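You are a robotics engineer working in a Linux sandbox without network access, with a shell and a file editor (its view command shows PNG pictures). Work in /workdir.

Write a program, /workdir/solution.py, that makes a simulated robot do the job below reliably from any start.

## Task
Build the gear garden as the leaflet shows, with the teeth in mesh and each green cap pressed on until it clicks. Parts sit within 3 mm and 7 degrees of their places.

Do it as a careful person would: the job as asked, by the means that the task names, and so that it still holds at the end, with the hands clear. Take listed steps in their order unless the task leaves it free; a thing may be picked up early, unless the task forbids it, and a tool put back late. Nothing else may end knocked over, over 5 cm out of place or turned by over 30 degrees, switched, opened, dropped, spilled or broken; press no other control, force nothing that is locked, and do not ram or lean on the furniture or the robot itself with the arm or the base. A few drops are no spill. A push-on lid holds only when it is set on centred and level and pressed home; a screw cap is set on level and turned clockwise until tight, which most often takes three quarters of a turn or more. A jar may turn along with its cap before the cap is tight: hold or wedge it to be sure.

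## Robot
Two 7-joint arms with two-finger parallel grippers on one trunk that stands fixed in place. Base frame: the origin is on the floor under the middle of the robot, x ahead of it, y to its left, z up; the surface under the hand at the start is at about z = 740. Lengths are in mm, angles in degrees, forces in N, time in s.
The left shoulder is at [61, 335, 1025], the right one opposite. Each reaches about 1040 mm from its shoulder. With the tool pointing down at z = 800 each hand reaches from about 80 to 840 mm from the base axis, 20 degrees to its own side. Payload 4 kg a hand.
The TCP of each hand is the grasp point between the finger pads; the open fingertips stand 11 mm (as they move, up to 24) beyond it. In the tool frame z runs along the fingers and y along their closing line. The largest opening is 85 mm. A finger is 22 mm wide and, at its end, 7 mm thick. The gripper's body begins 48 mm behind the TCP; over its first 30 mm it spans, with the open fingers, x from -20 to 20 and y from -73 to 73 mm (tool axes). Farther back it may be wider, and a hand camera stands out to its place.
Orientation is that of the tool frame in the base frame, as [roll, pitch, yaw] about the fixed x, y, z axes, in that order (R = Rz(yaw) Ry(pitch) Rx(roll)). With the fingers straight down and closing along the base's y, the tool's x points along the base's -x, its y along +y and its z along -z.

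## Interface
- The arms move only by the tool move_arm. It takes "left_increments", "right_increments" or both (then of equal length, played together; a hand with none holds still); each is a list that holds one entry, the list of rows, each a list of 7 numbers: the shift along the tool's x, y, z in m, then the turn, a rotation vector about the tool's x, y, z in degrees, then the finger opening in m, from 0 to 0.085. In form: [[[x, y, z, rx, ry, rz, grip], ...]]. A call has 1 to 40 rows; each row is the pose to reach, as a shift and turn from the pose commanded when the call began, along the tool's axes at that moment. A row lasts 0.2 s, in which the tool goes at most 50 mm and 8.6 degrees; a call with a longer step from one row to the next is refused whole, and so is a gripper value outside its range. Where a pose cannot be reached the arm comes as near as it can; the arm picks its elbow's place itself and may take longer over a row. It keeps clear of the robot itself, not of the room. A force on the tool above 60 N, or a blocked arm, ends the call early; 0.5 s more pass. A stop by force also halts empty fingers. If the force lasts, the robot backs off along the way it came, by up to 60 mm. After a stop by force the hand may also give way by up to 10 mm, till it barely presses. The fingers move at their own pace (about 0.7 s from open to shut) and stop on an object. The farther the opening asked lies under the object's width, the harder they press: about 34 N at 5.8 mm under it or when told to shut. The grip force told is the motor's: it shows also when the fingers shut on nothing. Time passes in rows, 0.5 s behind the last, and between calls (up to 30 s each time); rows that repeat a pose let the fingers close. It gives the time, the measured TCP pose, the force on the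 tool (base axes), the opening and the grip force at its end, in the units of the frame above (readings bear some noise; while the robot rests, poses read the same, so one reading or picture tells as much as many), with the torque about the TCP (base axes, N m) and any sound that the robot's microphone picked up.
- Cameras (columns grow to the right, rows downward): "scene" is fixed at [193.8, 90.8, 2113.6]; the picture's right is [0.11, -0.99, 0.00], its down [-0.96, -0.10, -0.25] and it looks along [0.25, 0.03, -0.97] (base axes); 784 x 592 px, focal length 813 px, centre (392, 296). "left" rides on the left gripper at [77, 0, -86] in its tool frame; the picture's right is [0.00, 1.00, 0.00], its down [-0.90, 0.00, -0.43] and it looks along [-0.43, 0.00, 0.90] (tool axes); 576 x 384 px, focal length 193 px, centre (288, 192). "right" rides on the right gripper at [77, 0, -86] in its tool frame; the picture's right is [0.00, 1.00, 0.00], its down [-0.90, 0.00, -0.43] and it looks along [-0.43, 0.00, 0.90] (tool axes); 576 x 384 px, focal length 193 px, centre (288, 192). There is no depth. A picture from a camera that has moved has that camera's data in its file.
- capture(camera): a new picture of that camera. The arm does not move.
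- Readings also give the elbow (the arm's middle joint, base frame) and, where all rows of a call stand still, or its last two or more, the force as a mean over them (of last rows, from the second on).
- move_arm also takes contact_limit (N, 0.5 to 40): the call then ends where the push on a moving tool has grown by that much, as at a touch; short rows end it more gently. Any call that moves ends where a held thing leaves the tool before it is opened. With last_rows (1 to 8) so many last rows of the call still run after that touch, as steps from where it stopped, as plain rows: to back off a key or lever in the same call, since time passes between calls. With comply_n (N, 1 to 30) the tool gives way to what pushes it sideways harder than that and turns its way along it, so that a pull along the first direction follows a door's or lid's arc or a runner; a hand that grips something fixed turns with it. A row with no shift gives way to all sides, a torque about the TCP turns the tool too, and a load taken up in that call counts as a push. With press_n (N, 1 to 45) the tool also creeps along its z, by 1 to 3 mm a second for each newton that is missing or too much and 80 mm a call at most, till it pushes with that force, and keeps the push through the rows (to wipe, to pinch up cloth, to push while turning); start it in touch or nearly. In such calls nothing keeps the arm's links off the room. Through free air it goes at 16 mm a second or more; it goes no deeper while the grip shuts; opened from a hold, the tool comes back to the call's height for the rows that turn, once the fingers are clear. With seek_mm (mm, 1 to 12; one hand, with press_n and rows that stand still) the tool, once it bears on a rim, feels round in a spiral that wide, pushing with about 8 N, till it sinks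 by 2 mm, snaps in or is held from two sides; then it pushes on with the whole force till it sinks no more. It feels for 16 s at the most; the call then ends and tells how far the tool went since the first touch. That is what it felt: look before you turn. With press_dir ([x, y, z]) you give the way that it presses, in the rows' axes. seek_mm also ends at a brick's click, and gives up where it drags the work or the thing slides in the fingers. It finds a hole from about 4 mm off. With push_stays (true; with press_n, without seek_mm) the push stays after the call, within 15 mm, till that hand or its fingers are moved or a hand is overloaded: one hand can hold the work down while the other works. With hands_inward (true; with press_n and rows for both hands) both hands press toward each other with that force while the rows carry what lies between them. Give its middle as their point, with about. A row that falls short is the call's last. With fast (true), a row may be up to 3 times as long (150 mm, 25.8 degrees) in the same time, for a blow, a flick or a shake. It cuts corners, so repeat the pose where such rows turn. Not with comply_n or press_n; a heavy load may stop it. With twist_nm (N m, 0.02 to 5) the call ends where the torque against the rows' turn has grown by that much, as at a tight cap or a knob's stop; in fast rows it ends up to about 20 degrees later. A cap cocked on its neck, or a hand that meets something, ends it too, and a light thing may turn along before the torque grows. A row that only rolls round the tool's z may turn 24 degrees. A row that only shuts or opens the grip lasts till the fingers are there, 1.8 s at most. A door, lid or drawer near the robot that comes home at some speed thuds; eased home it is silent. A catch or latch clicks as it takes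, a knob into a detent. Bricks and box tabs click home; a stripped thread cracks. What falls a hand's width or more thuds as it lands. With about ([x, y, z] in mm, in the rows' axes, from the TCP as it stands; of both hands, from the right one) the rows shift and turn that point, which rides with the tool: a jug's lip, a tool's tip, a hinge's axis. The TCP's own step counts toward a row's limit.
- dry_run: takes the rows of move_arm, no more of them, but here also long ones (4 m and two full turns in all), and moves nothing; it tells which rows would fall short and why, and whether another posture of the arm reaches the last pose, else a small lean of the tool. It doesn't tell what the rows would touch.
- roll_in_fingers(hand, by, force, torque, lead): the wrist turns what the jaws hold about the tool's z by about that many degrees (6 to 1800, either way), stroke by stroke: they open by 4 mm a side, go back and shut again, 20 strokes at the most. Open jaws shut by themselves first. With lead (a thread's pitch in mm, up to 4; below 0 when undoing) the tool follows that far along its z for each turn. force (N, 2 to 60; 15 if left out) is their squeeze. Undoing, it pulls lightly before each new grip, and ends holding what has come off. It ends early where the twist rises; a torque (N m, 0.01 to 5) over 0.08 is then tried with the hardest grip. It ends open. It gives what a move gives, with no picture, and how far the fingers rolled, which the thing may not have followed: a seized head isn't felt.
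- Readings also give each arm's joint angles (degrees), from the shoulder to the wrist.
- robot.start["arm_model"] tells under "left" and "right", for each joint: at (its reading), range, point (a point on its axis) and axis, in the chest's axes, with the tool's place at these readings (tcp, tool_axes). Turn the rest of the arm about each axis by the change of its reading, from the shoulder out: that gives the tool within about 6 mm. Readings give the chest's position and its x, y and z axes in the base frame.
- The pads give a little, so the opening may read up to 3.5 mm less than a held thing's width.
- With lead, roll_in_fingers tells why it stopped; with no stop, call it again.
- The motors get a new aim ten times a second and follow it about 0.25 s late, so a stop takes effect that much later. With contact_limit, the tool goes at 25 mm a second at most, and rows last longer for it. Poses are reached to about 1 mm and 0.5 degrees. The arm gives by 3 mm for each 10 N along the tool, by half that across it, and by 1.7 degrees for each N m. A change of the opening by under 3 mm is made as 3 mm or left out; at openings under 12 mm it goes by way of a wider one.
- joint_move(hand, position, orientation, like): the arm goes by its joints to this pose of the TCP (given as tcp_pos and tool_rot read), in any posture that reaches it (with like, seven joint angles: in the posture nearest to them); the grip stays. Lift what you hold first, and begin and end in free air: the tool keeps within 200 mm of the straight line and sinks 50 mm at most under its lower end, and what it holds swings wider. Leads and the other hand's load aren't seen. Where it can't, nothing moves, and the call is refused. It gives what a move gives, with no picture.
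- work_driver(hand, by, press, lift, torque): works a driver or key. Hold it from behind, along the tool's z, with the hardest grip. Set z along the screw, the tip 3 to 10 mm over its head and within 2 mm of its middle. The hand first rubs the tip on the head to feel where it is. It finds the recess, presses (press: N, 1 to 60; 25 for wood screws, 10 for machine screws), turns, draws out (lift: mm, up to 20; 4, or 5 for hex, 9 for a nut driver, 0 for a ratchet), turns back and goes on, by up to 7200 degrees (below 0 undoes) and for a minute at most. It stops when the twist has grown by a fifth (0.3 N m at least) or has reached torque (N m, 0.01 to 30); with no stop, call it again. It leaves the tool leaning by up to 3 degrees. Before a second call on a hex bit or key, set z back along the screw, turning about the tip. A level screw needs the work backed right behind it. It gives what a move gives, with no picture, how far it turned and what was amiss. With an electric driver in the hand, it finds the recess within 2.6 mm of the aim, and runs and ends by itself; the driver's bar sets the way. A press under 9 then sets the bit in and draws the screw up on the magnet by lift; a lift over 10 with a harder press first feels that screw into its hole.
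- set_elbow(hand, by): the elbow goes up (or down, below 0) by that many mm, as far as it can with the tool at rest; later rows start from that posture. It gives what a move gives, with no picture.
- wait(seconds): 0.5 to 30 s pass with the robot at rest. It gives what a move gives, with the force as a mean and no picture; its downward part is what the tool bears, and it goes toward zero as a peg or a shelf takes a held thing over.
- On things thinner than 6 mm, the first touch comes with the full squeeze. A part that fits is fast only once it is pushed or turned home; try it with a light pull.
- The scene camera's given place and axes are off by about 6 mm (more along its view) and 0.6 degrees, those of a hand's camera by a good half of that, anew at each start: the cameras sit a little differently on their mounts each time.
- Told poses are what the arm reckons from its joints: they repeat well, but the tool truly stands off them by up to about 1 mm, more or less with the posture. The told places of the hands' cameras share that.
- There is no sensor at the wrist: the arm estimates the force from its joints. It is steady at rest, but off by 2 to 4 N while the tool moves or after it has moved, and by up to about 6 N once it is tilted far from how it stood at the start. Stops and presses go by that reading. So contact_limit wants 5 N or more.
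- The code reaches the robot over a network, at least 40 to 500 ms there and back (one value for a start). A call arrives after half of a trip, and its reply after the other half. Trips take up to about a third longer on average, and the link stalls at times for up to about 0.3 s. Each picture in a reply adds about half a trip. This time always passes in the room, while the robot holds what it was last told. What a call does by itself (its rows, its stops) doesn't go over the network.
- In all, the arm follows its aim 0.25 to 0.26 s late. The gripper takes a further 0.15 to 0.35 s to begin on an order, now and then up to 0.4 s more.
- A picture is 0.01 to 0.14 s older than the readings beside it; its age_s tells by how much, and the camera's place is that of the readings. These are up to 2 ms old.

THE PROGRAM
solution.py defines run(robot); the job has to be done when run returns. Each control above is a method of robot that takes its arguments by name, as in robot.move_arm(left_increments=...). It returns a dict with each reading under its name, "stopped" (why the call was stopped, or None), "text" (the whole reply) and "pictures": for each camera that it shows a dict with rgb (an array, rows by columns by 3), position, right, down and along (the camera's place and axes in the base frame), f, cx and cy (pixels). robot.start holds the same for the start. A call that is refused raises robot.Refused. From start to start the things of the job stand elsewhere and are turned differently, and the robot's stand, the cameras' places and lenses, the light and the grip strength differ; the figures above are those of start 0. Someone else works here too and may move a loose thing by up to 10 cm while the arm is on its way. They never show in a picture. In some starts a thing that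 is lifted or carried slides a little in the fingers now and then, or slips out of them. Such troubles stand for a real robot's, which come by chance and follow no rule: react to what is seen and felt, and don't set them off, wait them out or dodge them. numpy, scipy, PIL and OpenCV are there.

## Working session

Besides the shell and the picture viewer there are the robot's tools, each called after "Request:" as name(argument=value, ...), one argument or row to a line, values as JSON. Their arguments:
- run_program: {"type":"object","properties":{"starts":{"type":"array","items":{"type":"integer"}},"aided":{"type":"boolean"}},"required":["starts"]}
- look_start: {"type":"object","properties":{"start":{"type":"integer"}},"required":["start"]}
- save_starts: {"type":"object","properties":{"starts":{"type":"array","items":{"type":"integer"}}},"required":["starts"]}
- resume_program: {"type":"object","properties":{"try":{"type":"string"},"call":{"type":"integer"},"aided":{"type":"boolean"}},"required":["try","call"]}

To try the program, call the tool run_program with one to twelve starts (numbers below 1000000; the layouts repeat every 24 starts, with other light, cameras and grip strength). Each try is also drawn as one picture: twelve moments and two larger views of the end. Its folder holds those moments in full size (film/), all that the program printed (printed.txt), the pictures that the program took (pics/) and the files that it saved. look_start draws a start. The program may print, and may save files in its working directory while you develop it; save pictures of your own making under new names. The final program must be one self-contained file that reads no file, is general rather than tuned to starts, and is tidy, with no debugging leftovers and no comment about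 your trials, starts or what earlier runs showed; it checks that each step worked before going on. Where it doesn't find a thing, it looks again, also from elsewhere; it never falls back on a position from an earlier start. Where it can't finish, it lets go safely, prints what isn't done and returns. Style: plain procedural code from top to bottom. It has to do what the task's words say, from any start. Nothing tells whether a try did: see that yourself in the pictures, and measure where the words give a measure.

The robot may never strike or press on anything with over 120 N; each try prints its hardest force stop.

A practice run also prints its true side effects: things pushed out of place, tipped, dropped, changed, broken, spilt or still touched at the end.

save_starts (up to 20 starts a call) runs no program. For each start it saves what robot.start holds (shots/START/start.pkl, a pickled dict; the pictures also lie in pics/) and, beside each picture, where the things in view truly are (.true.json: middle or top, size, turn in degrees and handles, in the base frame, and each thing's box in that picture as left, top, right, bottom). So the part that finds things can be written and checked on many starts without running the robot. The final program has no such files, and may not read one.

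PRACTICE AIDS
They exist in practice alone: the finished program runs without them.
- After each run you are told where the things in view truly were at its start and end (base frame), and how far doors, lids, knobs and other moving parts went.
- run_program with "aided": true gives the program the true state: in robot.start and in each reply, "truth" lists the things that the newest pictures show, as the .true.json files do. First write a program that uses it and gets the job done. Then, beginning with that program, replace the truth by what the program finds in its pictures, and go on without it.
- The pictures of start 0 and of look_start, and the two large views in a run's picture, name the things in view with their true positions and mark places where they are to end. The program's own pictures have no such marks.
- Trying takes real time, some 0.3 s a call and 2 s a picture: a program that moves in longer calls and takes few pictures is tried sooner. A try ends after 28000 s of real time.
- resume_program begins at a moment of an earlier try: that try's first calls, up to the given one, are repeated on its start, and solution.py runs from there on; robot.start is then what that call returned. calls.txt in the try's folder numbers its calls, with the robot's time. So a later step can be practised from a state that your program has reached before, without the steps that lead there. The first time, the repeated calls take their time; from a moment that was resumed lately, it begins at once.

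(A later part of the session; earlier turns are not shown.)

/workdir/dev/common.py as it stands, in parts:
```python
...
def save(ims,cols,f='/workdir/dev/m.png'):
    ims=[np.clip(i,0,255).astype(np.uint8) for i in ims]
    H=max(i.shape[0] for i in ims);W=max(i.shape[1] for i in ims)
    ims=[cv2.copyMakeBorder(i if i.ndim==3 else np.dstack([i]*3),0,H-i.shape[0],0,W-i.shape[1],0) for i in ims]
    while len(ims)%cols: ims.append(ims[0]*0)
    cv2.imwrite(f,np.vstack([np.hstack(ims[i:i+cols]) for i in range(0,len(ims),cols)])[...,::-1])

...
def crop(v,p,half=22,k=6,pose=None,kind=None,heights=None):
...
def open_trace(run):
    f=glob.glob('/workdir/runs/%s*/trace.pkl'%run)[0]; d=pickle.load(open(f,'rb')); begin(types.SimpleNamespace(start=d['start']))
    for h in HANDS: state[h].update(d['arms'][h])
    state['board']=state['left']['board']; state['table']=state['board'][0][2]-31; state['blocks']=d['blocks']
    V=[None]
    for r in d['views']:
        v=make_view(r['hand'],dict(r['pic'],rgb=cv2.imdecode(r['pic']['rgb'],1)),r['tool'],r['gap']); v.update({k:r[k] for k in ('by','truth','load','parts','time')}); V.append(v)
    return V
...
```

```bash
cd /workdir && grep -n "PLAN cap" runs/032_start109/log.txt | head -3; awk '/PLAN cap/{f=1} f' runs/032_start109/log.txt | head -150 | cut -c1-210
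```

```text
172:  954 2104 PLAN cap right cost 2.3 pick [ 589.  -164.7  772.3] lean 5^ side 83 open 30.0 | place [590.1 109.6 830.7] lean 5^ side 90 5  w 20.0
217: 1160 2510 PLAN cap left cost 3.0 pick [ 590.7 -162.8  772.9] lean 10^ side -71 open 30.0 | place [590.1 111.2 831.2] lean 10^ side -70 5  w 20.0
240: 1287 2712 PLAN cap left cost 12.9 pick [563.1 169.  799.7] lean 20v side -55 open 30.0 | place [407.3  26.8 769.2] lean 54^ side 60 None  w 20.0
  954 2104 PLAN cap right cost 2.3 pick [ 589.  -164.7  772.3] lean 5^ side 83 open 30.0 | place [590.1 109.6 830.7] lean 5^ side 90 5  w 20.0
  968 2115    grip 0.0 -> 20.0 19.8
  973 2124    in hand #147 20.0 cap [579.9  56.  837. ] t0 h113 | moved [0.2 0.  0.5] [-0.  -0.4 -0. ] 
  973 2124    seat 5 offset [-0.3  1.3 -0. ]
  979 2135    lower short 9.3 xy [ 0.2 -0.2] F [ 0.4 -0.3  1.4]
  982 2145    lower short 8.8 xy [0.3 1.2] F [2.7 0.6 0. ]
  985 2150    lower short 9.2 xy [-0.4 -0.4] F [ 0.9 -0.4  0.7]
  988 2157    lower short 9.1 xy [0.2 0.5] F [ 0.6 -1.1  1.9]
  991 2165    lower short 9.5 xy [ 0.4 -0.4] F [1.1 0.  0.3]
  994 2172    lower short 9.2 xy [-0.3  0. ] F [ 1.2 -1.   0.4]
  996 2178    lower short 9.2 xy [-0.2 -0.4] F [ 1.2 -0.2  0.6]
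 1000 2187    lower short 8.6 xy [0.2 0.5] F [ 0.7  0.3 -0.4]
 1003 2194    lower short 8.2 xy [ 0.3 -0.8] F [1.1 0.  1.5]
 1007 2205    lower short 5.8 xy [0.5 1.4] F [1.1 0.3 5.8]
 1010 2217    lower short 9.1 xy [-0.2  0.4] F [0.6 1.1 0.8]
 1013 2227    lower short 8.7 xy [-0.1 -0.1] F [ 0.8 -1.1  0.1]
 1016 2235    lower short 8.9 xy [ 0.6 -0.1] F [ 1.  -0.6 -0.4]
 1020 2243    lower short 8.8 xy [-0.4  0.1] F [ 1.3 -0.8  0.9]
 1023 2251    lower short 8.4 xy [-0.8 -0.2] F [ 0.8 -1.5 -0.1]
 1026 2259    lower short 8.6 xy [0.6 0.4] F [ 1.5 -0.7  0.1]
 1028 2267    lower short 8.6 xy [ 0.6 -0.3] F [ 1.7 -0.1 -0.4]
 1032 2275    in hand #149 20.0 cap [579.5  54.7 836.1] t0 h29 | moved [-0.3  0.  -0. ] [-0.  -0.2 -0. ] 
 1032 2275    seat 5 offset [ 0.6  0.1 -0. ]
 1038 2285    lower short 8.6 xy [0.5 0.9] F [ 1.7 -1.1  0.6]
 1041 2293    lower short 8.8 xy [0.1 0.3] F [ 2.3 -0.7  0.6]
 1044 2300    lower short 8.2 xy [-0.  -0.3] F [1.3 0.  1.2]
 1047 2308    lower short 8.8 xy [0.2 0.4] F [ 1.4 -2.   1. ]
 1050 2316    lower short 8.8 xy [ 0.2 -0.1] F [ 0.9 -0.4  0.5]
 1052 2323    lower short 8.8 xy [-0.3 -0.2] F [ 1.8 -1.1  0.5]
 1055 2331    lower short 8.7 xy [-0.1  0. ] F [ 1.2 -1.1  1.2]
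 1058 2338    lower short 8.6 xy [ 0.2 -0.1] F [ 1.2 -0.9  2. ]
 1061 2347    lower short 7.7 xy [-0.  -0.6] F [ 2.1 -1.1  1.7]
 1065 2357    lower short 5.9 xy [0.5 1.5] F [0.3 0.5 0.2]
 1068 2366    lower short 7.2 xy [0.8 0. ] F [2.9 0.3 0.1]
 1071 2373    lower short 8.6 xy [0.2 0.8] F [ 1.8 -1.1  0.4]
 1074 2381    lower short 8.1 xy [ 0.2 -0.2] F [ 1.4 -0.6  0.5]
 1078 2389    lower short 8.7 xy [ 0. -0.] F [ 0.9 -0.7  1.6]
 1080 2398    lower short 8.4 xy [-0.5  0.2] F [ 0.5 -0.3  0.7]
 1084 2406    lower short 8.5 xy [0.2 0.3] F [ 1.8 -1.5  0. ]
 1086 2413    lower short 8.5 xy [-0.1 -0.7] F [1.  0.1 0.8]
 1086 2413 TROUBLE in put_on_seat the cap would not go on its seat
 1099 2430    lower short -0.4 xy [ 0.2 -0. ] F [ 1.  -0.2  1. ]
 1151 2493 inspected
 1160 2503    refit #164 True 0.41 cap [ 590.6 -162.5  752. ] t0 h-111
 1160 2506 find_parts 2 views, to #164 missing {}
 1160 2510 PLAN cap left cost 3.0 pick [ 590.7 -162.8  772.9] lean 10^ side -71 open 30.0 | place [590.1 111.2 831.2] lean 10^ side -70 5  w 20.0
 1176 2521    grip 0.0 -> 23.2 20.3
 1182 2530    in hand #166 23.2 cap [570.2 167.  837.1] t0 h82 | moved [0. 0. 0.] [0. 0. 0.] 
 1182 2530    seat 5 offset [ 0.8 -0.  -0. ]
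 1189 2540    lower short 9.2 xy [0.2 0.3] F [0.3 1.8 1.1]
 1192 2547    lower short 8.7 xy [ 0.5 -0.4] F [-0.7  0.9 -0.3]
 1195 2554    lower short 6.2 xy [-0.1  0.6] F [0.  0.2 1. ]
 1197 2562    lower short 7.3 xy [-0.2 -0.6] F [-0.4  1.5 -0.4]
 1200 2570    lower short 7.0 xy [ 0. -0.] F [0.3 0.3 2. ]
 1203 2578    lower short 7.2 xy [0.1 0.1] F [-1.8  0.4 -0.2]
 1206 2586    lower short 7.0 xy [0.2 0.4] F [-0.5 -0.5  1.9]
 1209 2595    lower short 7.3 xy [-0.4  0.1] F [-0.2  0.3  0.1]
 1212 2605    lower short 4.4 xy [ 0.4 -0.2] F [ 0.2 -0.3  1.5]
 1216 2614    lower short 7.0 xy [ 0.3 -0. ] F [2.8 0.5 1. ]
 1219 2625    lower short -0.4 xy [-0.7  0.3] F [0.3 1.6 1.4]
 1229 2640    refit #169 False 0.41 cap [588.5 116.  810.3] t0 h172
 1229 2640    forget cap [588.5 116.  810.3] t0 h172 None
 1229 2641   found 0.62 cap [555.7 180.  779.3] t90 h-56
 1229 2641 find_parts 2 views, to #169 missing {}
 1268 2688 inspected
 1268 2688 TROUBLE in bring the cap is not on its seat
 1287 2710    refit #183 True 0.64 cap [555.6 179.8 779.9] t90 h-55
 1287 2710 find_parts 2 views, to #183 missing {}
 1287 2712 PLAN cap left cost 12.9 pick [563.1 169.  799.7] lean 20v side -55 open 30.0 | place [407.3  26.8 769.2] lean 54^ side 60 None  w 20.0
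 1299 2723    grip 0.0 -> 19.6 20.0
 1314 2743    lower short -0.2 xy [0.1 0.2] F [-1.6  0.7  2.4]
 1333 2762    refit #186 True 0.76 cap [ 732.1 -125.5  756.9] t0 h84
 1333 2762 find_parts 2 views, to #186 missing {}
 1333 2764 PLAN cap right cost 2.0 pick [ 730.1 -126.   777.1] lean 5^ side 14 open 30.0 | place [588.1 111.  830.7] lean 5^ side 20 5  w 20.0
 1346 2775    grip 0.0 -> 20.0 19.8
 1351 2784    in hand #188 20.0 cap [534.6  91.6 836.8] t1 h15 | moved [-0.3  0.1  0.5] [ 0. -1.  0.] 
 1351 2784    seat 5 offset [ 0.  1. -0.]
 1358 2795    lower short -0.5 xy [-0.2 -0.4] F [ 1.4 -0.7  0.2]
 1367 2810    refit #191 True 0.85 cap [590.1 112.4 810.1] t0 h146
 1367 2810 find_parts 2 views, to #191 missing {}
 1376 2820    refit #193 True 0.76 cap [686.4 -91.9 758.5] t0 h-171 err [0.4 0.1 1.5] t0
 1376 2820 find_parts 2 views, to #193 missing {}
 1376 2822 PLAN cap right cost 2.9 pick [682.4 -93.3 779.3] lean 10^ side 19 open 30.0 | place [613.1 158.4 831.3] lean 10^ side 40 4  w 20.0
 1383 2828 TROUBLE in pick_up the cap is not where it was
 1404 2849    refit #196 False 0.76 cap [686.4 -91.9 758.5] t0 h-171
 1404 2849    forget cap [686.4 -91.9 758.5] t0 h-171 None
 1404 2851   found 0.61 cap [656.4 -24.4 756.5] t0 h-122 err [-0.6  0.6 -0.5] t0
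 1404 2851 find_parts 2 views, to #196 missing {}
 1413 2861    refit #198 True 0.73 cap [656.5 -24.6 757.6] t0 h98 err [-0.5  0.4  0.6] t0
 1413 2862 find_parts 2 views, to #198 missing {}
 1413 2863 PLAN cap left cost 2.0 pick [654.7 -23.4 777.8] lean 5^ side -32 open 30.0 | place [614.4 161.8 830.5] lean 5^ side -30 4  w 20.0
 1426 2874    grip 0.0 -> 20.0 19.4
 1431 2882    in hand #200 20.0 cap [549.4 199.2 836.4] t1 h-26 err [ 0.4  0.2 -0.6] t0 | moved [-0.2  0.   0.7] [-0.  -1.2 -0. ] 
 1431 2882    seat 4 offset [ 0.1 -0.1 -0. ]
 1437 2893    lower short 0.1 xy [ 0.1 -0. ] F [1.  2.  0.4]
 1447 2908    refit #203 True 0.80 cap [616.3 160.8 810.1] t0 h71 err [-0.7 -0.2  0.1] t0
 1447 2908 find_parts 2 views, to #203 missing {}
 1454 2916    refit #205 True 0.71 cap [705.3 -15.  757.8] t0 h168 err [0.3 0.  0.8] t0
 1454 2916 find_parts 2 views, to #205 missing {}
 1454 2918 PLAN cap left cost 2.6 pick [701.4 -13.4 778.6] lean 10^ side -22 open 30.0 | place [633.7 208.4 831.2] lean 10^ side -20 3  w 20.0
 1467 2928    grip 0.0 -> 20.0 20.0
 1472 2937    in hand #207 20.0 cap [584.5 226.  836.1] t2 h-17 err [-0.5  0.  -0.9] t0 | moved [-0.5  0.   0.6] [-0. -2. -0.] 
 1472 2937    seat 3 offset [ 0.4 -0.1 -0. ]
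 1480 2950    lower short -0.1 xy [-0.4 -0.3] F [2.1 0.4 0.3]
 1489 2963    refit #210 True 0.72 cap [637.9 206.9 809.5] t0 h167 err [-0.1 -0.1 -0.5] t0
 1489 2963 find_parts 2 views, to #210 missing {}
 1496 2971    refit #212 True 0.72 cap [686.1  35.9 757.6] t0 h95 err [ 0.1 -0.1  0.6] t0
 1496 2971 find_parts 2 views, to #212 missing {}
 1496 2973 PLAN cap left cost 2.0 pick [684.2  36.8 777.8] lean 5^ side -25 open 30.0 | place [606.1 242.8 830.5] lean 5^ side -20 2  w 20.0
 1508 2983    grip 0.0 -> 20.0 20.0
 1513 2992    in hand #214 20.0 cap [533.9 269.2 836. ] t1 h-17 err [-1.1  0.2 -1. ] t0 | moved [-0.4  0.   0.6] [ 0.  -1.3  0. ] 
 1513 2992    seat 2 offset None
 1520 3002    lower short 0.1 xy [-0.4  0.3] F [-0.4  1.3 -0.4]
 1529 3014    refit #217 True 0.66 cap [608.  242.4 809.4] t0 h171 err [ 0.   0.4 -0.6] t0
 1529 3014 find_parts 2 views, to #217 missing {}
 1536 3020    refit #219 True 0.45 cap [413.8  36.9 754.2] t0 h-2
 1536 3020 find_parts 2 views, to #219 missing {}
 1536 3022 PLAN cap left cost 1.7 pick [413.8  36.9 773.5] lean 0v side -32 open 30.0 | place [624.  285.3 829.7] lean 0v side -20 1  w 20.0
 1549 3030    grip 0.0 -> 19.6 20.0
 1554 3037    in hand #221 19.6 cap [556.9 324.5 835.4] t17 h-31 | moved [2.3 0.  1.9] [ -0.  -16.7  -0. ] 
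 1554 3037    seat 1 offset [-0.   0.5 -0. ]
 1563 3050    lower short 4.5 xy [1.1 0.4] F [-1.   0.   1.3]
 1566 3059    lower short 4.8 xy [1. 0.] F [-1.7 -1.3  0.7]
 1569 3070    lower short 4.6 xy [ 1.1 -0.2] F [-1.5 -1.   1.2]
 1572 3081    lower short 4.4 xy [ 1.1 -0.4] F [-0.6  0.8  0.5]
 1575 3094    lower short 4.2 xy [1.2 0.4] F [-0.4 -0.7  0.7]
 1578 3105    lower short 4.4 xy [ 0.9 -0.3] F [-0.9 -1.3  0.7]
 1581 3115    lower short 4.4 xy [ 0.5 -0.4] F [ 0.7 -0.3  1.2]
 1584 3125    lower short 4.4 xy [-0.   0.3] F [-0.6 -0.9  0.9]
 1588 3136    lower short 4.4 xy [ 1.2 -0.9] F [-1.8 -1.3  0.6]
 1592 3150    lower short 4.0 xy [0.2 0.8] F [-0.6  1.2 -1.6]
 1595 3162    lower short 5.1 xy [ 0.3 -0.6] F [-0.6 -0.9  0.1]
 1599 3176    lower short 4.3 xy [0.5 0.4] F [ 0.6 -1.1 -0.3]
 1602 3188    lower short 4.1 xy [ 0.9 -0.5] F [ 0.  -1.7  1.8]
 1605 3200    lower short 3.4 xy [1.1 0.3] F [-0.7 -0.2  5.5]
 1609 3213    lower short 4.2 xy [ 0.7 -1.3] F [ 0.4 -1.   0.8]
 1612 3224    lower short 4.2 xy [ 0.3 -0.7] F [0.3 0.9 0. ]
 1615 3236    lower short 4.2 xy [1.1 0.3] F [1.2 0.2 0.7]
 1618 3243    in hand #223 19.6 cap [606.8 313.5 836.8] t1 h-50 | moved [-0.7 -0.  -0. ] [-0.  -1.4 -0.1] 
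 1618 3243    seat 1 offset [-0.3  1.2 -0. ]
 1626 3253    lower short 10.3 xy [0.3 0.6] F [-1.   0.1 -0.5]
 1629 3262    lower short 4.2 xy [ 0.1 -0.1] F [-0.4 -0.9  2.3]
 1632 3274    lower short 3.9 xy [ 1.5 -0.5] F [ 0.2 -0.2  1.1]
 1635 3286    lower short 4.0 xy [ 0.6 -0. ] F [-0.5  0.2  1. ]
 1639 3299    lower short 4.2 xy [0.6 0.5] F [-1.2 -0.4  0.4]
 1642 3311    lower short 3.9 xy [1.1 0.5] F [0.4 0.7 1.6]
 1645 3324    lower short 4.0 xy [ 0.4 -0.2] F [-2.1  0.7  0.8]
 1648 3336    lower short 4.0 xy [0.5 0.4] F [-0.4 -0.2  1.9]
 1652 3348    lower short 3.2 xy [ 1. -1.] F [-0.5 -0.6  5.5]
 1661 3361    refit #226 True 0.45 cap [622.6 286.5 815. ] t0 h156
```

```bash
cd /workdir && dmesg 2>/dev/null | tail -8 | cut -c1-200; cat /sys/fs/cgroup/memory.events 2>/dev/null; cat /sys/fs/cgroup/memory.max 2>/dev/null; free -m; cat dev/common.py; cat dev/t47.py | head -40; cat dev/t69.py
```

```text
               total        used        free      shared  buff/cache   available
Mem:            3984         369        3611          13         246        3615
Swap:              0           0           0
import sys,pickle,types,glob,json,time,os
_src=''.join(open(f).read() for f in sorted(glob.glob('/workdir/src/*.py')))
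open('/workdir/dev/full.py','w').write(_src)
from full import *
np.set_printoptions(precision=2,suppress=True,linewidth=220)
def datasets():
    out={}
    for f in sorted(glob.glob('/workdir/runs/*/data.pkl')): out[int(f.split('start')[1].split('/')[0])]=f
    return out
def open_data(f):
    d=pickle.load(open(f,'rb')); begin(types.SimpleNamespace(start=d['start']))
    for k in ('over','cal','survey'): d[k]=[make_view(v['hand'],v['pic'],v['tool'],v['gap']) for v in d[k]]
    return d
def truth_of(s):
    T={}
    for c in ('scene','left','right'):
        for t in json.load(open(f'/workdir/shots/{s%24}/pics/000_{c}.true.json'))['things']: T[(t['name'],tuple(t['centre']))]=t
    return list(T.values())
def save(ims,cols,f='/workdir/dev/m.png'):
    ims=[np.clip(i,0,255).astype(np.uint8) for i in ims]
    H=max(i.shape[0] for i in ims);W=max(i.shape[1] for i in ims)
    ims=[cv2.copyMakeBorder(i if i.ndim==3 else np.dstack([i]*3),0,H-i.shape[0],0,W-i.shape[1],0) for i in ims]
    while len(ims)%cols: ims.append(ims[0]*0)
    cv2.imwrite(f,np.vstack([np.hstack(ims[i:i+cols]) for i in range(0,len(ims),cols)])[...,::-1])

def prepared(s):
    f=datasets()[s]; d=open_data(f); c=f.replace('data.pkl','cal.pkl')
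    if os.path.exists(c):
        for h,(m,b) in pickle.load(open(c,'rb')).items(): state[h].update(mount=m,board=b)
    else:
        b=find_board(d['over'][0],771.)
        for h in HANDS: calibrate(h,[v for v in d['cal']+d['survey'] if v['hand']==h],b)
        pickle.dump({h:(state[h]['mount'],state[h]['board']) for h in HANDS},open(c,'wb'))
    for k in ('over','cal','survey'):
        for v in d[k]: place_camera(v,state[v['hand']]['mount'])
    state['board']=state['left']['board']; state['table']=state['board'][0][2]-31
    return d


def kind_of(t): return {'wooden axle':'axle','axle cap':'cap','daisy disc':'daisy'}.get(t['name'],t['name'].split()[0])
def truth_pose(t):
    k=kind_of(t); R=turn(UP*t['yaw'])
    c=np.array(t['centre'],float)
    if k=='red': c[2]-=9
    return pose_about(k,c,R)
def crop(v,p,half=22,k=6,pose=None,kind=None,heights=None):
    d=unit(p-v['at']); u=unit(np.cross(d,UP+[.01,0,0])); w=np.cross(d,u); a=(np.arange(int(2*half*k))+.5)/k-half
    px=project(v,p+a[None,:,None]*u+a[:,None,None]*w).astype(np.float32)
    im=cv2.remap(v['rgb'],px[...,0],px[...,1],cv2.INTER_CUBIC)
    if pose is not None:
        e=edge_offsets(v,kind,pose,1.25,heights)
        if e is not None:
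            for q,c in zip(e[0],e[3]):
                r=q-v['at']; q=v['at']+r*np.dot(p-v['at'],d)/np.dot(r,d)-p
                cv2.circle(im,(int((q@u+half)*k),int((q@w+half)*k)),1,(0,255,255) if c>.4 else (255,0,255),-1)
    return im

def open_trace(run):
    f=glob.glob('/workdir/runs/%s*/trace.pkl'%run)[0]; d=pickle.load(open(f,'rb')); begin(types.SimpleNamespace(start=d['start']))
    for h in HANDS: state[h].update(d['arms'][h])
    state['board']=state['left']['board']; state['table']=state['board'][0][2]-31; state['blocks']=d['blocks']
    V=[None]
    for r in d['views']:
        v=make_view(r['hand'],dict(r['pic'],rgb=cv2.imdecode(r['pic']['rgb'],1)),r['tool'],r['gap']); v.update({k:r[k] for k in ('by','truth','load','parts','time')}); V.append(v)
    return V
def n_survey(V): return max(i for i in range(1,45) if not V[i]["parts"])
def recalibrated(run):
    "the trace with the present calibration code applied"
    V=open_trace(run); NS=n_survey(V); b=state["left"]["board"]; old={h:dict(state[h]) for h in HANDS}
    for h in HANDS: state[h].update(mount=np.zeros(6),offsets=np.zeros(6),gains=np.ones(3))
    def remake(v):
        w=make_view(v['hand'],v['picture'],v['told'],v['gap']); w.update({k:v[k] for k in ('by','truth','load','parts','time')}); return w
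    for h in HANDS:
        ok=calibrate(h,[remake(v) for v in V[2:NS+1] if v["hand"]==h],b); assert ok
        b=state['left']['board']
    state['board']=b; state['table']=b[0][2]-31
    return [None]+[remake(v) for v in V[1:]],old
from t19 import *
def setup(run,n):
    V=open_trace(run); state['parts']=[dict(p) for p in V[n]['parts']]
    ground = height_map(with_parts=False); state["tall"] = widened(ground * (ground > state["table"] + TRAVEL_HEIGHT), 20)
    return V
if __name__=='__main__':
    V=setup('027_start48',162)
    print([(b[0].round().tolist(), round(b[1])) for b in state['blocks'][3:4]])
    part=loose('pink')[0]; room=room_without([part]); pose=part['pose']
    for c,p,g,w in grasps('pink'):
        b=best_pose('left','pink',[pose],grasp_spins('pink'),g,w,room)
        if b: print(c,p,b['cost'],b['pose'][0],camera_side(b['pose'][1]),bool(best_place('left','pink',seat_goal('pink'),compose(invert(pose),b['pose']),w,room)))
    c,p,g,w=[x for x in grasps('pink') if x[1]==0 and x[0]>=4][0]
    for S in grasp_spins('pink'):
        P=compose((pose[0],pose[1]@S),g); print(P[0],round(camera_side(P[1])),np.round(posture('left',P)),pose_costs('left',(P[0][None],P[1][None]),70),crowding(P,21,27.4,room),is_clear(P))
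    V=setup('027_start42',200); c=np.array([763,532,760.])
    vs=best_views(V[188:207],c); ims=[crop(v,c,half=50,k=3) for v in vs]; save(ims,4)
    ground=height_map(with_parts=False); H=height_map()
    print([(b[0].round().tolist(), round(b[1])) for b in state['blocks'][:5]])
    print(seeds(V[188:207],'purple',np.array([300,-300]),np.array([900,700]))[:3],ground[map_cells(c)])
    s,p=part_near('purple',c,V[188:207],ground,H,[]); print(s,p and (p[0],tilt_of(p)))
from common import *
run=sys.argv[1]
V,old=recalibrated(run); n=n_survey(V)
T={}
for v in V[1:]:
    for t in v['truth']:
        if v['time']<=V[n]['time']: T[tuple(np.round(t['centre'],-1))]=t
views=[]
for h in HANDS: views+=[v for v in V[2:n+1] if v['hand']==h][8:]
find_blocks([V[1]]+views)
t0=time.time(); find_parts(views)
out=[]
for p in state['parts']:
    d=min([np.linalg.norm(np.array(t['centre'])-[0,0,9*(p['kind']=='red')]-middle_of(p)) for t in T.values() if kind_of(t)==p['kind']]+[99])
    if 3.5<d<15 or p['support']<.45: out.append('%s %.2f %s t%d d%.1f'%(p['kind'],p['support'],middle_of(p).round(),tilt_of(p['pose']),d))
log=open(glob.glob('/workdir/runs/%s*/log.txt'%run)[0]).read().split('find_parts')
oldsup=[float(l.split('found ')[1][:4]) for l in log[0].split('\n') if 'found ' in l]
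print(run,len(views),'%.0fs'%(time.time()-t0),'missing',{k:missing(k) for k in BUILDING_ORDER if missing(k)},'sup %.3f'%np.mean([p['support'] for p in state['parts']]),'| old',log[1].split('\n')[0].split('missing')[1],'%.3f'%np.mean(oldsup),out,'rack',len([b for b in state['blocks'] if abs(b[1]-state['table']-30)<.1]),[round(float(state[h]['board'][0][2]),1) for h in HANDS],flush=True)
```

```bash
cd /workdir && head -40 runs/032_start109/log.txt | cut -c1-200; sed -n 165,172p runs/032_start109/log.txt | cut -c1-200;  awk '/PLAN cap/{f=1} f' runs/032_start109/log.txt | sed -n 151,400p | grep -v "lower short" | cut -c1-200 | head -90
```

```text
   95   71 calibrate left (array([595. , 215.2, 771.4]), 0.022157643844850566) [ 4.1 -0.5 -6.4  0.  -0.1  0. ] [0.0, -0.11, 0.02, 0.08, 0.03, -0.08] [0.82, 0.84, 0.88]
  160  126 calibrate right (array([595.2, 215.5, 771.5]), 0.005931171075008561) [ 2.4  0.4 -5.8 -0.4 -0.4  0.2] [-0.13, 0.1, 0.16, -0.21, -0.09, 0.05] [0.93, 0.96, 1.02]
  160  144 blocks [([515.0, 75.0], [675.0, 355.0], 771), ([469.0, -143.0], [969.0, 573.0], 749), ([507.0, -111.0], [589.0, 17.0], 770), ([830.0, 3.0], [1096.0, 425.0], 769)] 18
  160 1098   found 0.66 red [631.  525.  760.8] t0 h-90 err [-0.  -0.  -0.2] t0 yaw 0.0
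  160 1098   found 0.67 yellow [735.3 245.9 761.1] t0 h31 err [ 0.3 -0.1  0.1] t0 yaw -0.3
  160 1098   found 0.62 blue [455.5 541.9 753.4] t14 h15 err [ 0.5 -0.1 -0.6] t13 yaw 1.0
  160 1098   found 0.60 orange [450. 302. 756.] t14 h25 err [ 0. -0. -1.] t14 yaw 0.4
  160 1098   found 0.66 purple [669.2 441.  761.3] t0 h3 err [ 0.2 -0.   0.3] t0 yaw -0.4
  160 1098   found 0.50 pink [751.3 347.7 761.4] t0 h29 err [ 0.3 -0.3  0.4] t0 yaw 0.1
  160 1098   found 0.83 daisy [763.  -44.9 765.1] t0 h-0 err [0.  0.1 0.1] t0 yaw -0.0
  160 1098   found 0.77 cap [705.  -14.6 757. ] t0 h179 err [-0.   0.4 -0. ] t0
  160 1098   found 0.75 cap [736.2 131.8 757.9] t0 h170
  160 1098   found 0.73 cap [ 731.9 -125.9  757.2] t0 h-87
  160 1098   found 0.73 cap [685.8 -91.5 756.6] t0 h-167 err [-0.2  0.5 -0.4] t0
  160 1098   found 0.70 cap [686.   36.1 757.8] t0 h-56 err [0.  0.1 0.8] t0
  160 1098   found 0.54 cap [ 588.1 -162.1  750.3] t0 h-67
  160 1098   found 0.66 axle [746.   20.2 774.7] t0 h-129 err [-0.   0.2  0.7] t0
  160 1098   found 0.65 axle [634.9  -0.3 774.6] t0 h138 err [-0.1  0.7  0.6] t0
  160 1098   found 0.62 axle [533.8  43.1 757.6] t100 h107 err [-0.2  0.1  0.6] t100
  160 1098   found 0.51 axle [445.1  34.5 765.7] t0 h-50 err [0.1 0.5 0.7] t0
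  160 1098   found 0.50 axle [456.7 -73.8 766.4] t0 h-145 err [0.7 0.2 1.4] t0
  160 1098 find_parts 24 views, to #41 missing {'axle': 1}
  167 1107    refit #43 True 0.48 cap [ 588.  -161.8  753.4] t0 h-160
  167 1111   found 0.48 axle [437.2 -42.3 748.9] t106 h-73
  167 1111 find_parts 2 views, to #43 missing {}
  190 1138    refit #45 False 0.48 axle [437.2 -42.3 748.9] t106 h-73
  190 1138    forget axle [437.2 -42.3 748.9] t106 h-73 None
  190 1142   found 0.47 axle [620.1  -2.3 788.9] t0 h-149
  190 1142 find_parts 2 views, to #45 missing {}
  206 1165    refit #47 True 0.68 axle [534.1  43.3 757.5] t101 h108 err [0.1 0.3 0.5] t100
  206 1165 find_parts 2 views, to #47 missing {}
  206 1180 PLAN axle left cost 4.5 pick [532.4  48.6 777.9] lean 1^ side -72 open 21.8 | place [414.8 135.2 769.4] lean 0^ side -0 None  w 11.8
  227 1192    grip 0.0 -> 11.6 19.3
  241 1211    lower short 0.4 xy [-0.3 -0. ] F [1.  0.4 1.2]
  263 1235    refit #50 True 0.55 axle [420.1 135.3 748.2] t97 h-180 err [0.1 0.3 0.2] t100
  263 1235 find_parts 2 views, to #50 missing {}
  263 1237 PLAN axle right cost 7.0 pick [402.6 135.3 768.3] lean 32v side -180 open 21.8 | place [612.1 220.6 798.3] lean 65^ side 100 2  w 11.8
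  276 1248    grip 0.0 -> 11.6 20.4
  282 1259    in hand #52 11.6 axle [559.5 175.9 854.1] t6 h-80 err [ 0.5 -1.1  3.1] t2 | moved [ 0.7 -0.  -0.1] [ 0.   5.6 -0.1] 
  282 1259    seat 2 offset [-0.1  0.4  0. ]
  921 2060    seat 2 offset None
  924 2064    in hand #141 40.4 daisy [608.3 241.7 832.4] t0 h-50 err [ 0.3 -1.3  2.4] t3 yaw 0.1 | moved [0. 0. 0.] [0. 0. 0.] AGAIN
  929 2071    lower short 1.6 xy [ 0.4 -0.6] F [-0.4 -2.1  2.5]
  939 2086    refit #143 True 0.67 daisy [608.9 242.1 794.4] t3 h-49 err [-0.1  0.1 -0.6] t0 yaw 0.6
  939 2086 find_parts 2 views, to #143 missing {}
  954 2102    refit #145 True 0.47 cap [ 589.2 -162.6  752.2] t0 h-67
  954 2102 find_parts 2 views, to #145 missing {}
  954 2104 PLAN cap right cost 2.3 pick [ 589.  -164.7  772.3] lean 5^ side 83 open 30.0 | place [590.1 109.6 830.7] lean 5^ side 90 5  w 20.0
 1661 3361 find_parts 2 views, to #226 missing {}
 1669 3368    refit #228 False 0.45 cap [622.6 286.5 815. ] t0 h156
 1669 3368    forget cap [622.6 286.5 815. ] t0 h156 None
 1669 3369 find_parts 2 views, to #228 missing {'cap': 1}
 1683 3384    refit #232 True 0.47 yellow [623.9 285.2 786.7] t0 h-7 err [-0.1  0.2 -0.3] t0 yaw -0.2
 1708 3409 inspected
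 1708 3409 TROUBLE in bring the cap is not on its seat
 1732 3433 find_parts 5 views, to #245 missing {'cap': 1}
 1835 3515 find_parts 24 views, to #269 missing {'cap': 1}
 1939 3592 find_parts 24 views, to #293 missing {'cap': 1}
 1961 3608    refit #297 True 0.73 cap [736.2 132.1 757.2] t0 h158
 1961 3609 find_parts 2 views, to #297 missing {'cap': 1}
 1961 3610 PLAN cap left cost 2.0 pick [734.2 132.6 777.3] lean 5^ side -12 open 30.0 | place [621.9 285.7 830.5] lean 5^ side -10 1  w 20.0
 1975 3617    grip 0.0 -> 20.0 20.1
 1980 3622    in hand #299 20.0 cap [546.8 299.  836.8] t1 h-3 | moved [-0.3  0.   0.3] [-0.  -0.9 -0. ] 
 1980 3622    seat 1 offset [ 0.2 -0.1 -0. ]
 1986 3628    send left {'contact_limit': 5.5} [622.6 284.9 847. ] F [-0.8 -0.6  0.6] gap 20.0 stopped in row 7 (left hand): the force on the tool changed by as much as was asked; the commanded pose n
 2035 3726    in hand #301 19.6 cap [566.3 296.1 836.3] t1 h-3 | moved [-0.5  0.   0.3] [-0.  -1.2 -0. ] 
 2035 3726    seat 1 offset [ 0.4  0.2 -0. ]
 2087 3837 TROUBLE in put_on_seat the cap would not go on its seat
 2122 3869    refit #306 True 0.48 yellow [624.5 285.2 786.5] t0 h-8 err [-0.5  0.2 -0.5] t0 yaw -0.0
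 2146 3897 inspected
 2155 3906    refit #316 True 0.76 cap [736.7 131.7 757.9] t0 h112
 2155 3907 find_parts 2 views, to #316 missing {'cap': 1}
 2155 3910 PLAN cap left cost 3.8 pick [735.3 133.3 778.1] lean 5^ side -48 open 30.0 | place [621.9 285.7 830.5] lean 5^ side -10 1  w 20.0
 2170 3919    grip 0.0 -> 19.6 19.8
 2176 3928    in hand #318 19.6 cap [564.3 335.9 836.8] t9 h-40 | moved [-0.  -0.   0.5] [ 0.  -8.9  0.2] 
 2176 3928    seat 1 offset [ 0.8  0.1 -0. ]
 2231 4086    in hand #320 19.6 cap [588.1 327.7 836.9] t0 h-109 | moved [-0.2 -0.1 -0.1] [ 0.  -0.1  0. ] 
 2231 4086    seat 1 offset [ 0.5 -0.4 -0. ]
 2283 4241 TROUBLE in put_on_seat the cap would not go on its seat
 2316 4282    refit #325 True 0.46 yellow [624.6 286.  785.8] t0 h-8 err [-0.4 -0.  -1.2] t0 yaw 0.4
 2341 4309 inspected
 2357 4324    refit #335 True 0.67 cap [734.3 132.9 756.3] t0 h-150
 2357 4325   found 0.67 cap [617.7 307.4 780.9] t90 h-90
 2357 4325 find_parts 2 views, to #335 missing {}
 2357 4328 PLAN cap right cost 5.4 pick [730.  131.3 777.9] lean 30^ side 20 open 30.0 | place [620.1 283.3 832. ] lean 30^ side 30 1  w 20.0
 2372 4337    grip 0.0 -> 20.0 20.3
 2377 4344    in hand #337 20.0 cap [593.1 268.3 837.5] t1 h-118 | moved [ 0.5 -0.   0.5] [0.  0.4 0.2] 
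 2377 4344    seat 1 offset [ 0.2  0.3 -0. ]
 2436 4492    in hand #339 20.0 cap [593.3 268.2 836.9] t0 h-132 | moved [-0.1 -0.   0.1] [-0.   0.3 -0.1] 
 2436 4492    seat 1 offset [ 0.4 -1.  -0. ]
 2491 4637 TROUBLE in put_on_seat the cap would not go on its seat
 2528 4676    refit #344 True 0.48 yellow [624.6 285.3 785.8] t0 h-9 err [-0.4  0.3 -1.2] t0 yaw -0.0
 2551 4701 inspected
 2560 4710    refit #354 True 0.68 cap [735.1 133.4 758.3] t0 h178
 2560 4711 find_parts 2 views, to #354 missing {}
 2560 4713 PLAN cap left cost 5.2 pick [733.1 132.8 778.4] lean 5^ side 18 open 30.0 | place [622.  284.6 830.5] lean 5^ side 20 1  w 20.0
 2560 4713 DRAWN False cap [735.1 133.4 758.3] t0 h178
 2573 4723    grip 0.0 -> 20.0 19.8
 2578 4730    in hand #356 20.0 cap [549.9 258.3 836. ] t1 h25 | moved [-0.3  0.   0.4] [-0. -1. -0.] 
 2578 4730    seat 1 offset [ 0.5 -0.6 -0. ]
 2634 4862    in hand #358 20.0 cap [569.2 265.7 836.8] t2 h13 | moved [-0.7 -0.   0.3] [ 0.  -1.4  0. ] 
 2634 4862    seat 1 offset [ 0.5 -0.3 -0. ]
 2687 5002 TROUBLE in put_on_seat the cap would not go on its seat
 2720 5038    refit #363 True 0.46 yellow [625.  284.6 784.9] t0 h-10 err [-0.  -0.4 -2.1] t0 yaw 0.3
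 2747 5070 inspected
 2852 5183 find_parts 24 views, to #395 missing {}
 2867 5199    refit #397 True 0.65 cap [734.2 134.1 756.7] t0 h140
 2867 5200 find_parts 2 views, to #397 missing {}
 2889 5223    refit #399 True 0.67 cap [734.9 133.6 757.7] t0 h176
 2889 5225 find_parts 2 views, to #399 missing {}
 2889 5228 PLAN cap left cost 6.9 pick [734.  135.5 777.9] lean 5v side 116 open 30.0 | place [584.3 320.2 830.5] lean 5v side 110 0  w 20.0
 2905 5238    grip 0.0 -> 19.6 20.2
 2910 5246    in hand #401 19.6 cap [613.1 240.9 836.3] t0 h-101 | moved [0.2 0.  0.6] [-0. -0.  0.] 
 2910 5246    seat 0 offset [ 0.1 -0.1 -0. ]
 2927 5269    refit #404 True 0.82 cap [585.5 318.1 809.9] t0 h105
 2927 5269    refit #404 False 0.67 cap [617.7 307.4 780.9] t90 h-90
 2927 5269    forget cap [617.7 307.4 780.9] t90 h-90 None
 2927 5270 find_parts 2 views, to #404 missing {'cap': 1}
 2947 5292 find_parts 5 views, to #409 missing {'cap': 1}
 3062 5436 find_parts 24 views, to #435 missing {'cap': 1}
 3169 5550 find_parts 24 views, to #459 missing {'cap': 1}
 3182 5562 TROUBLE in checked_plan no way was found to fetch the cap
 3288 5680 find_parts 24 views, to #485 missing {'cap': 1}
 3396 5799 find_parts 24 views, to #509 missing {'cap': 1}
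 3396 5799 TROUBLE in checked_plan no way was found to fetch the cap
 3513 5922 find_parts 24 views, to #533 missing {'cap': 1}
 3620 6031 find_parts 24 views, to #557 missing {'cap': 1}
 3633 6042 TROUBLE in checked_plan no way was found to fetch the cap
 3742 6153 find_parts 24 views, to #583 missing {'cap': 1}
 3867 6283 find_parts 24 views, to #609 missing {'cap': 1}
 3867 6283 TROUBLE in checked_plan no way was found to fetch the cap
 3979 6405 find_parts 24 views, to #633 missing {'cap': 1}
 4089 6527 find_parts 24 views, to #657 missing {'cap': 1}
 4089 6527 TROUBLE in checked_plan no way was found to fetch the cap
 4200 6645 find_parts 24 views, to #681 missing {'cap': 1}
 4317 6765 find_parts 24 views, to #707 missing {'cap': 1}
 4421 6885 find_parts 24 views, to #731 missing {'cap': 1}
 4434 6898 TROUBLE in checked_plan no way was found to fetch the cap
```

```bash
cd /workdir/dev && cat > t72.py <<'E'
from common import *
V=open_trace('032_start109')
ims=[]
for n in (42,43,144,145,146,163,164,165):
    ims.append(crop(V[n],np.array([589,-162.5,752.]),half=26,k=5))
for n in (147,148,166,167):
    v=V[n]; ims.append(crop(v,v['tool'][0]+v['tool'][1][:,2]*20,half=26,k=5))
save(ims,4)
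E
rm -f m.png; timeout 300 python t72.py
```

```text
(no output)
```

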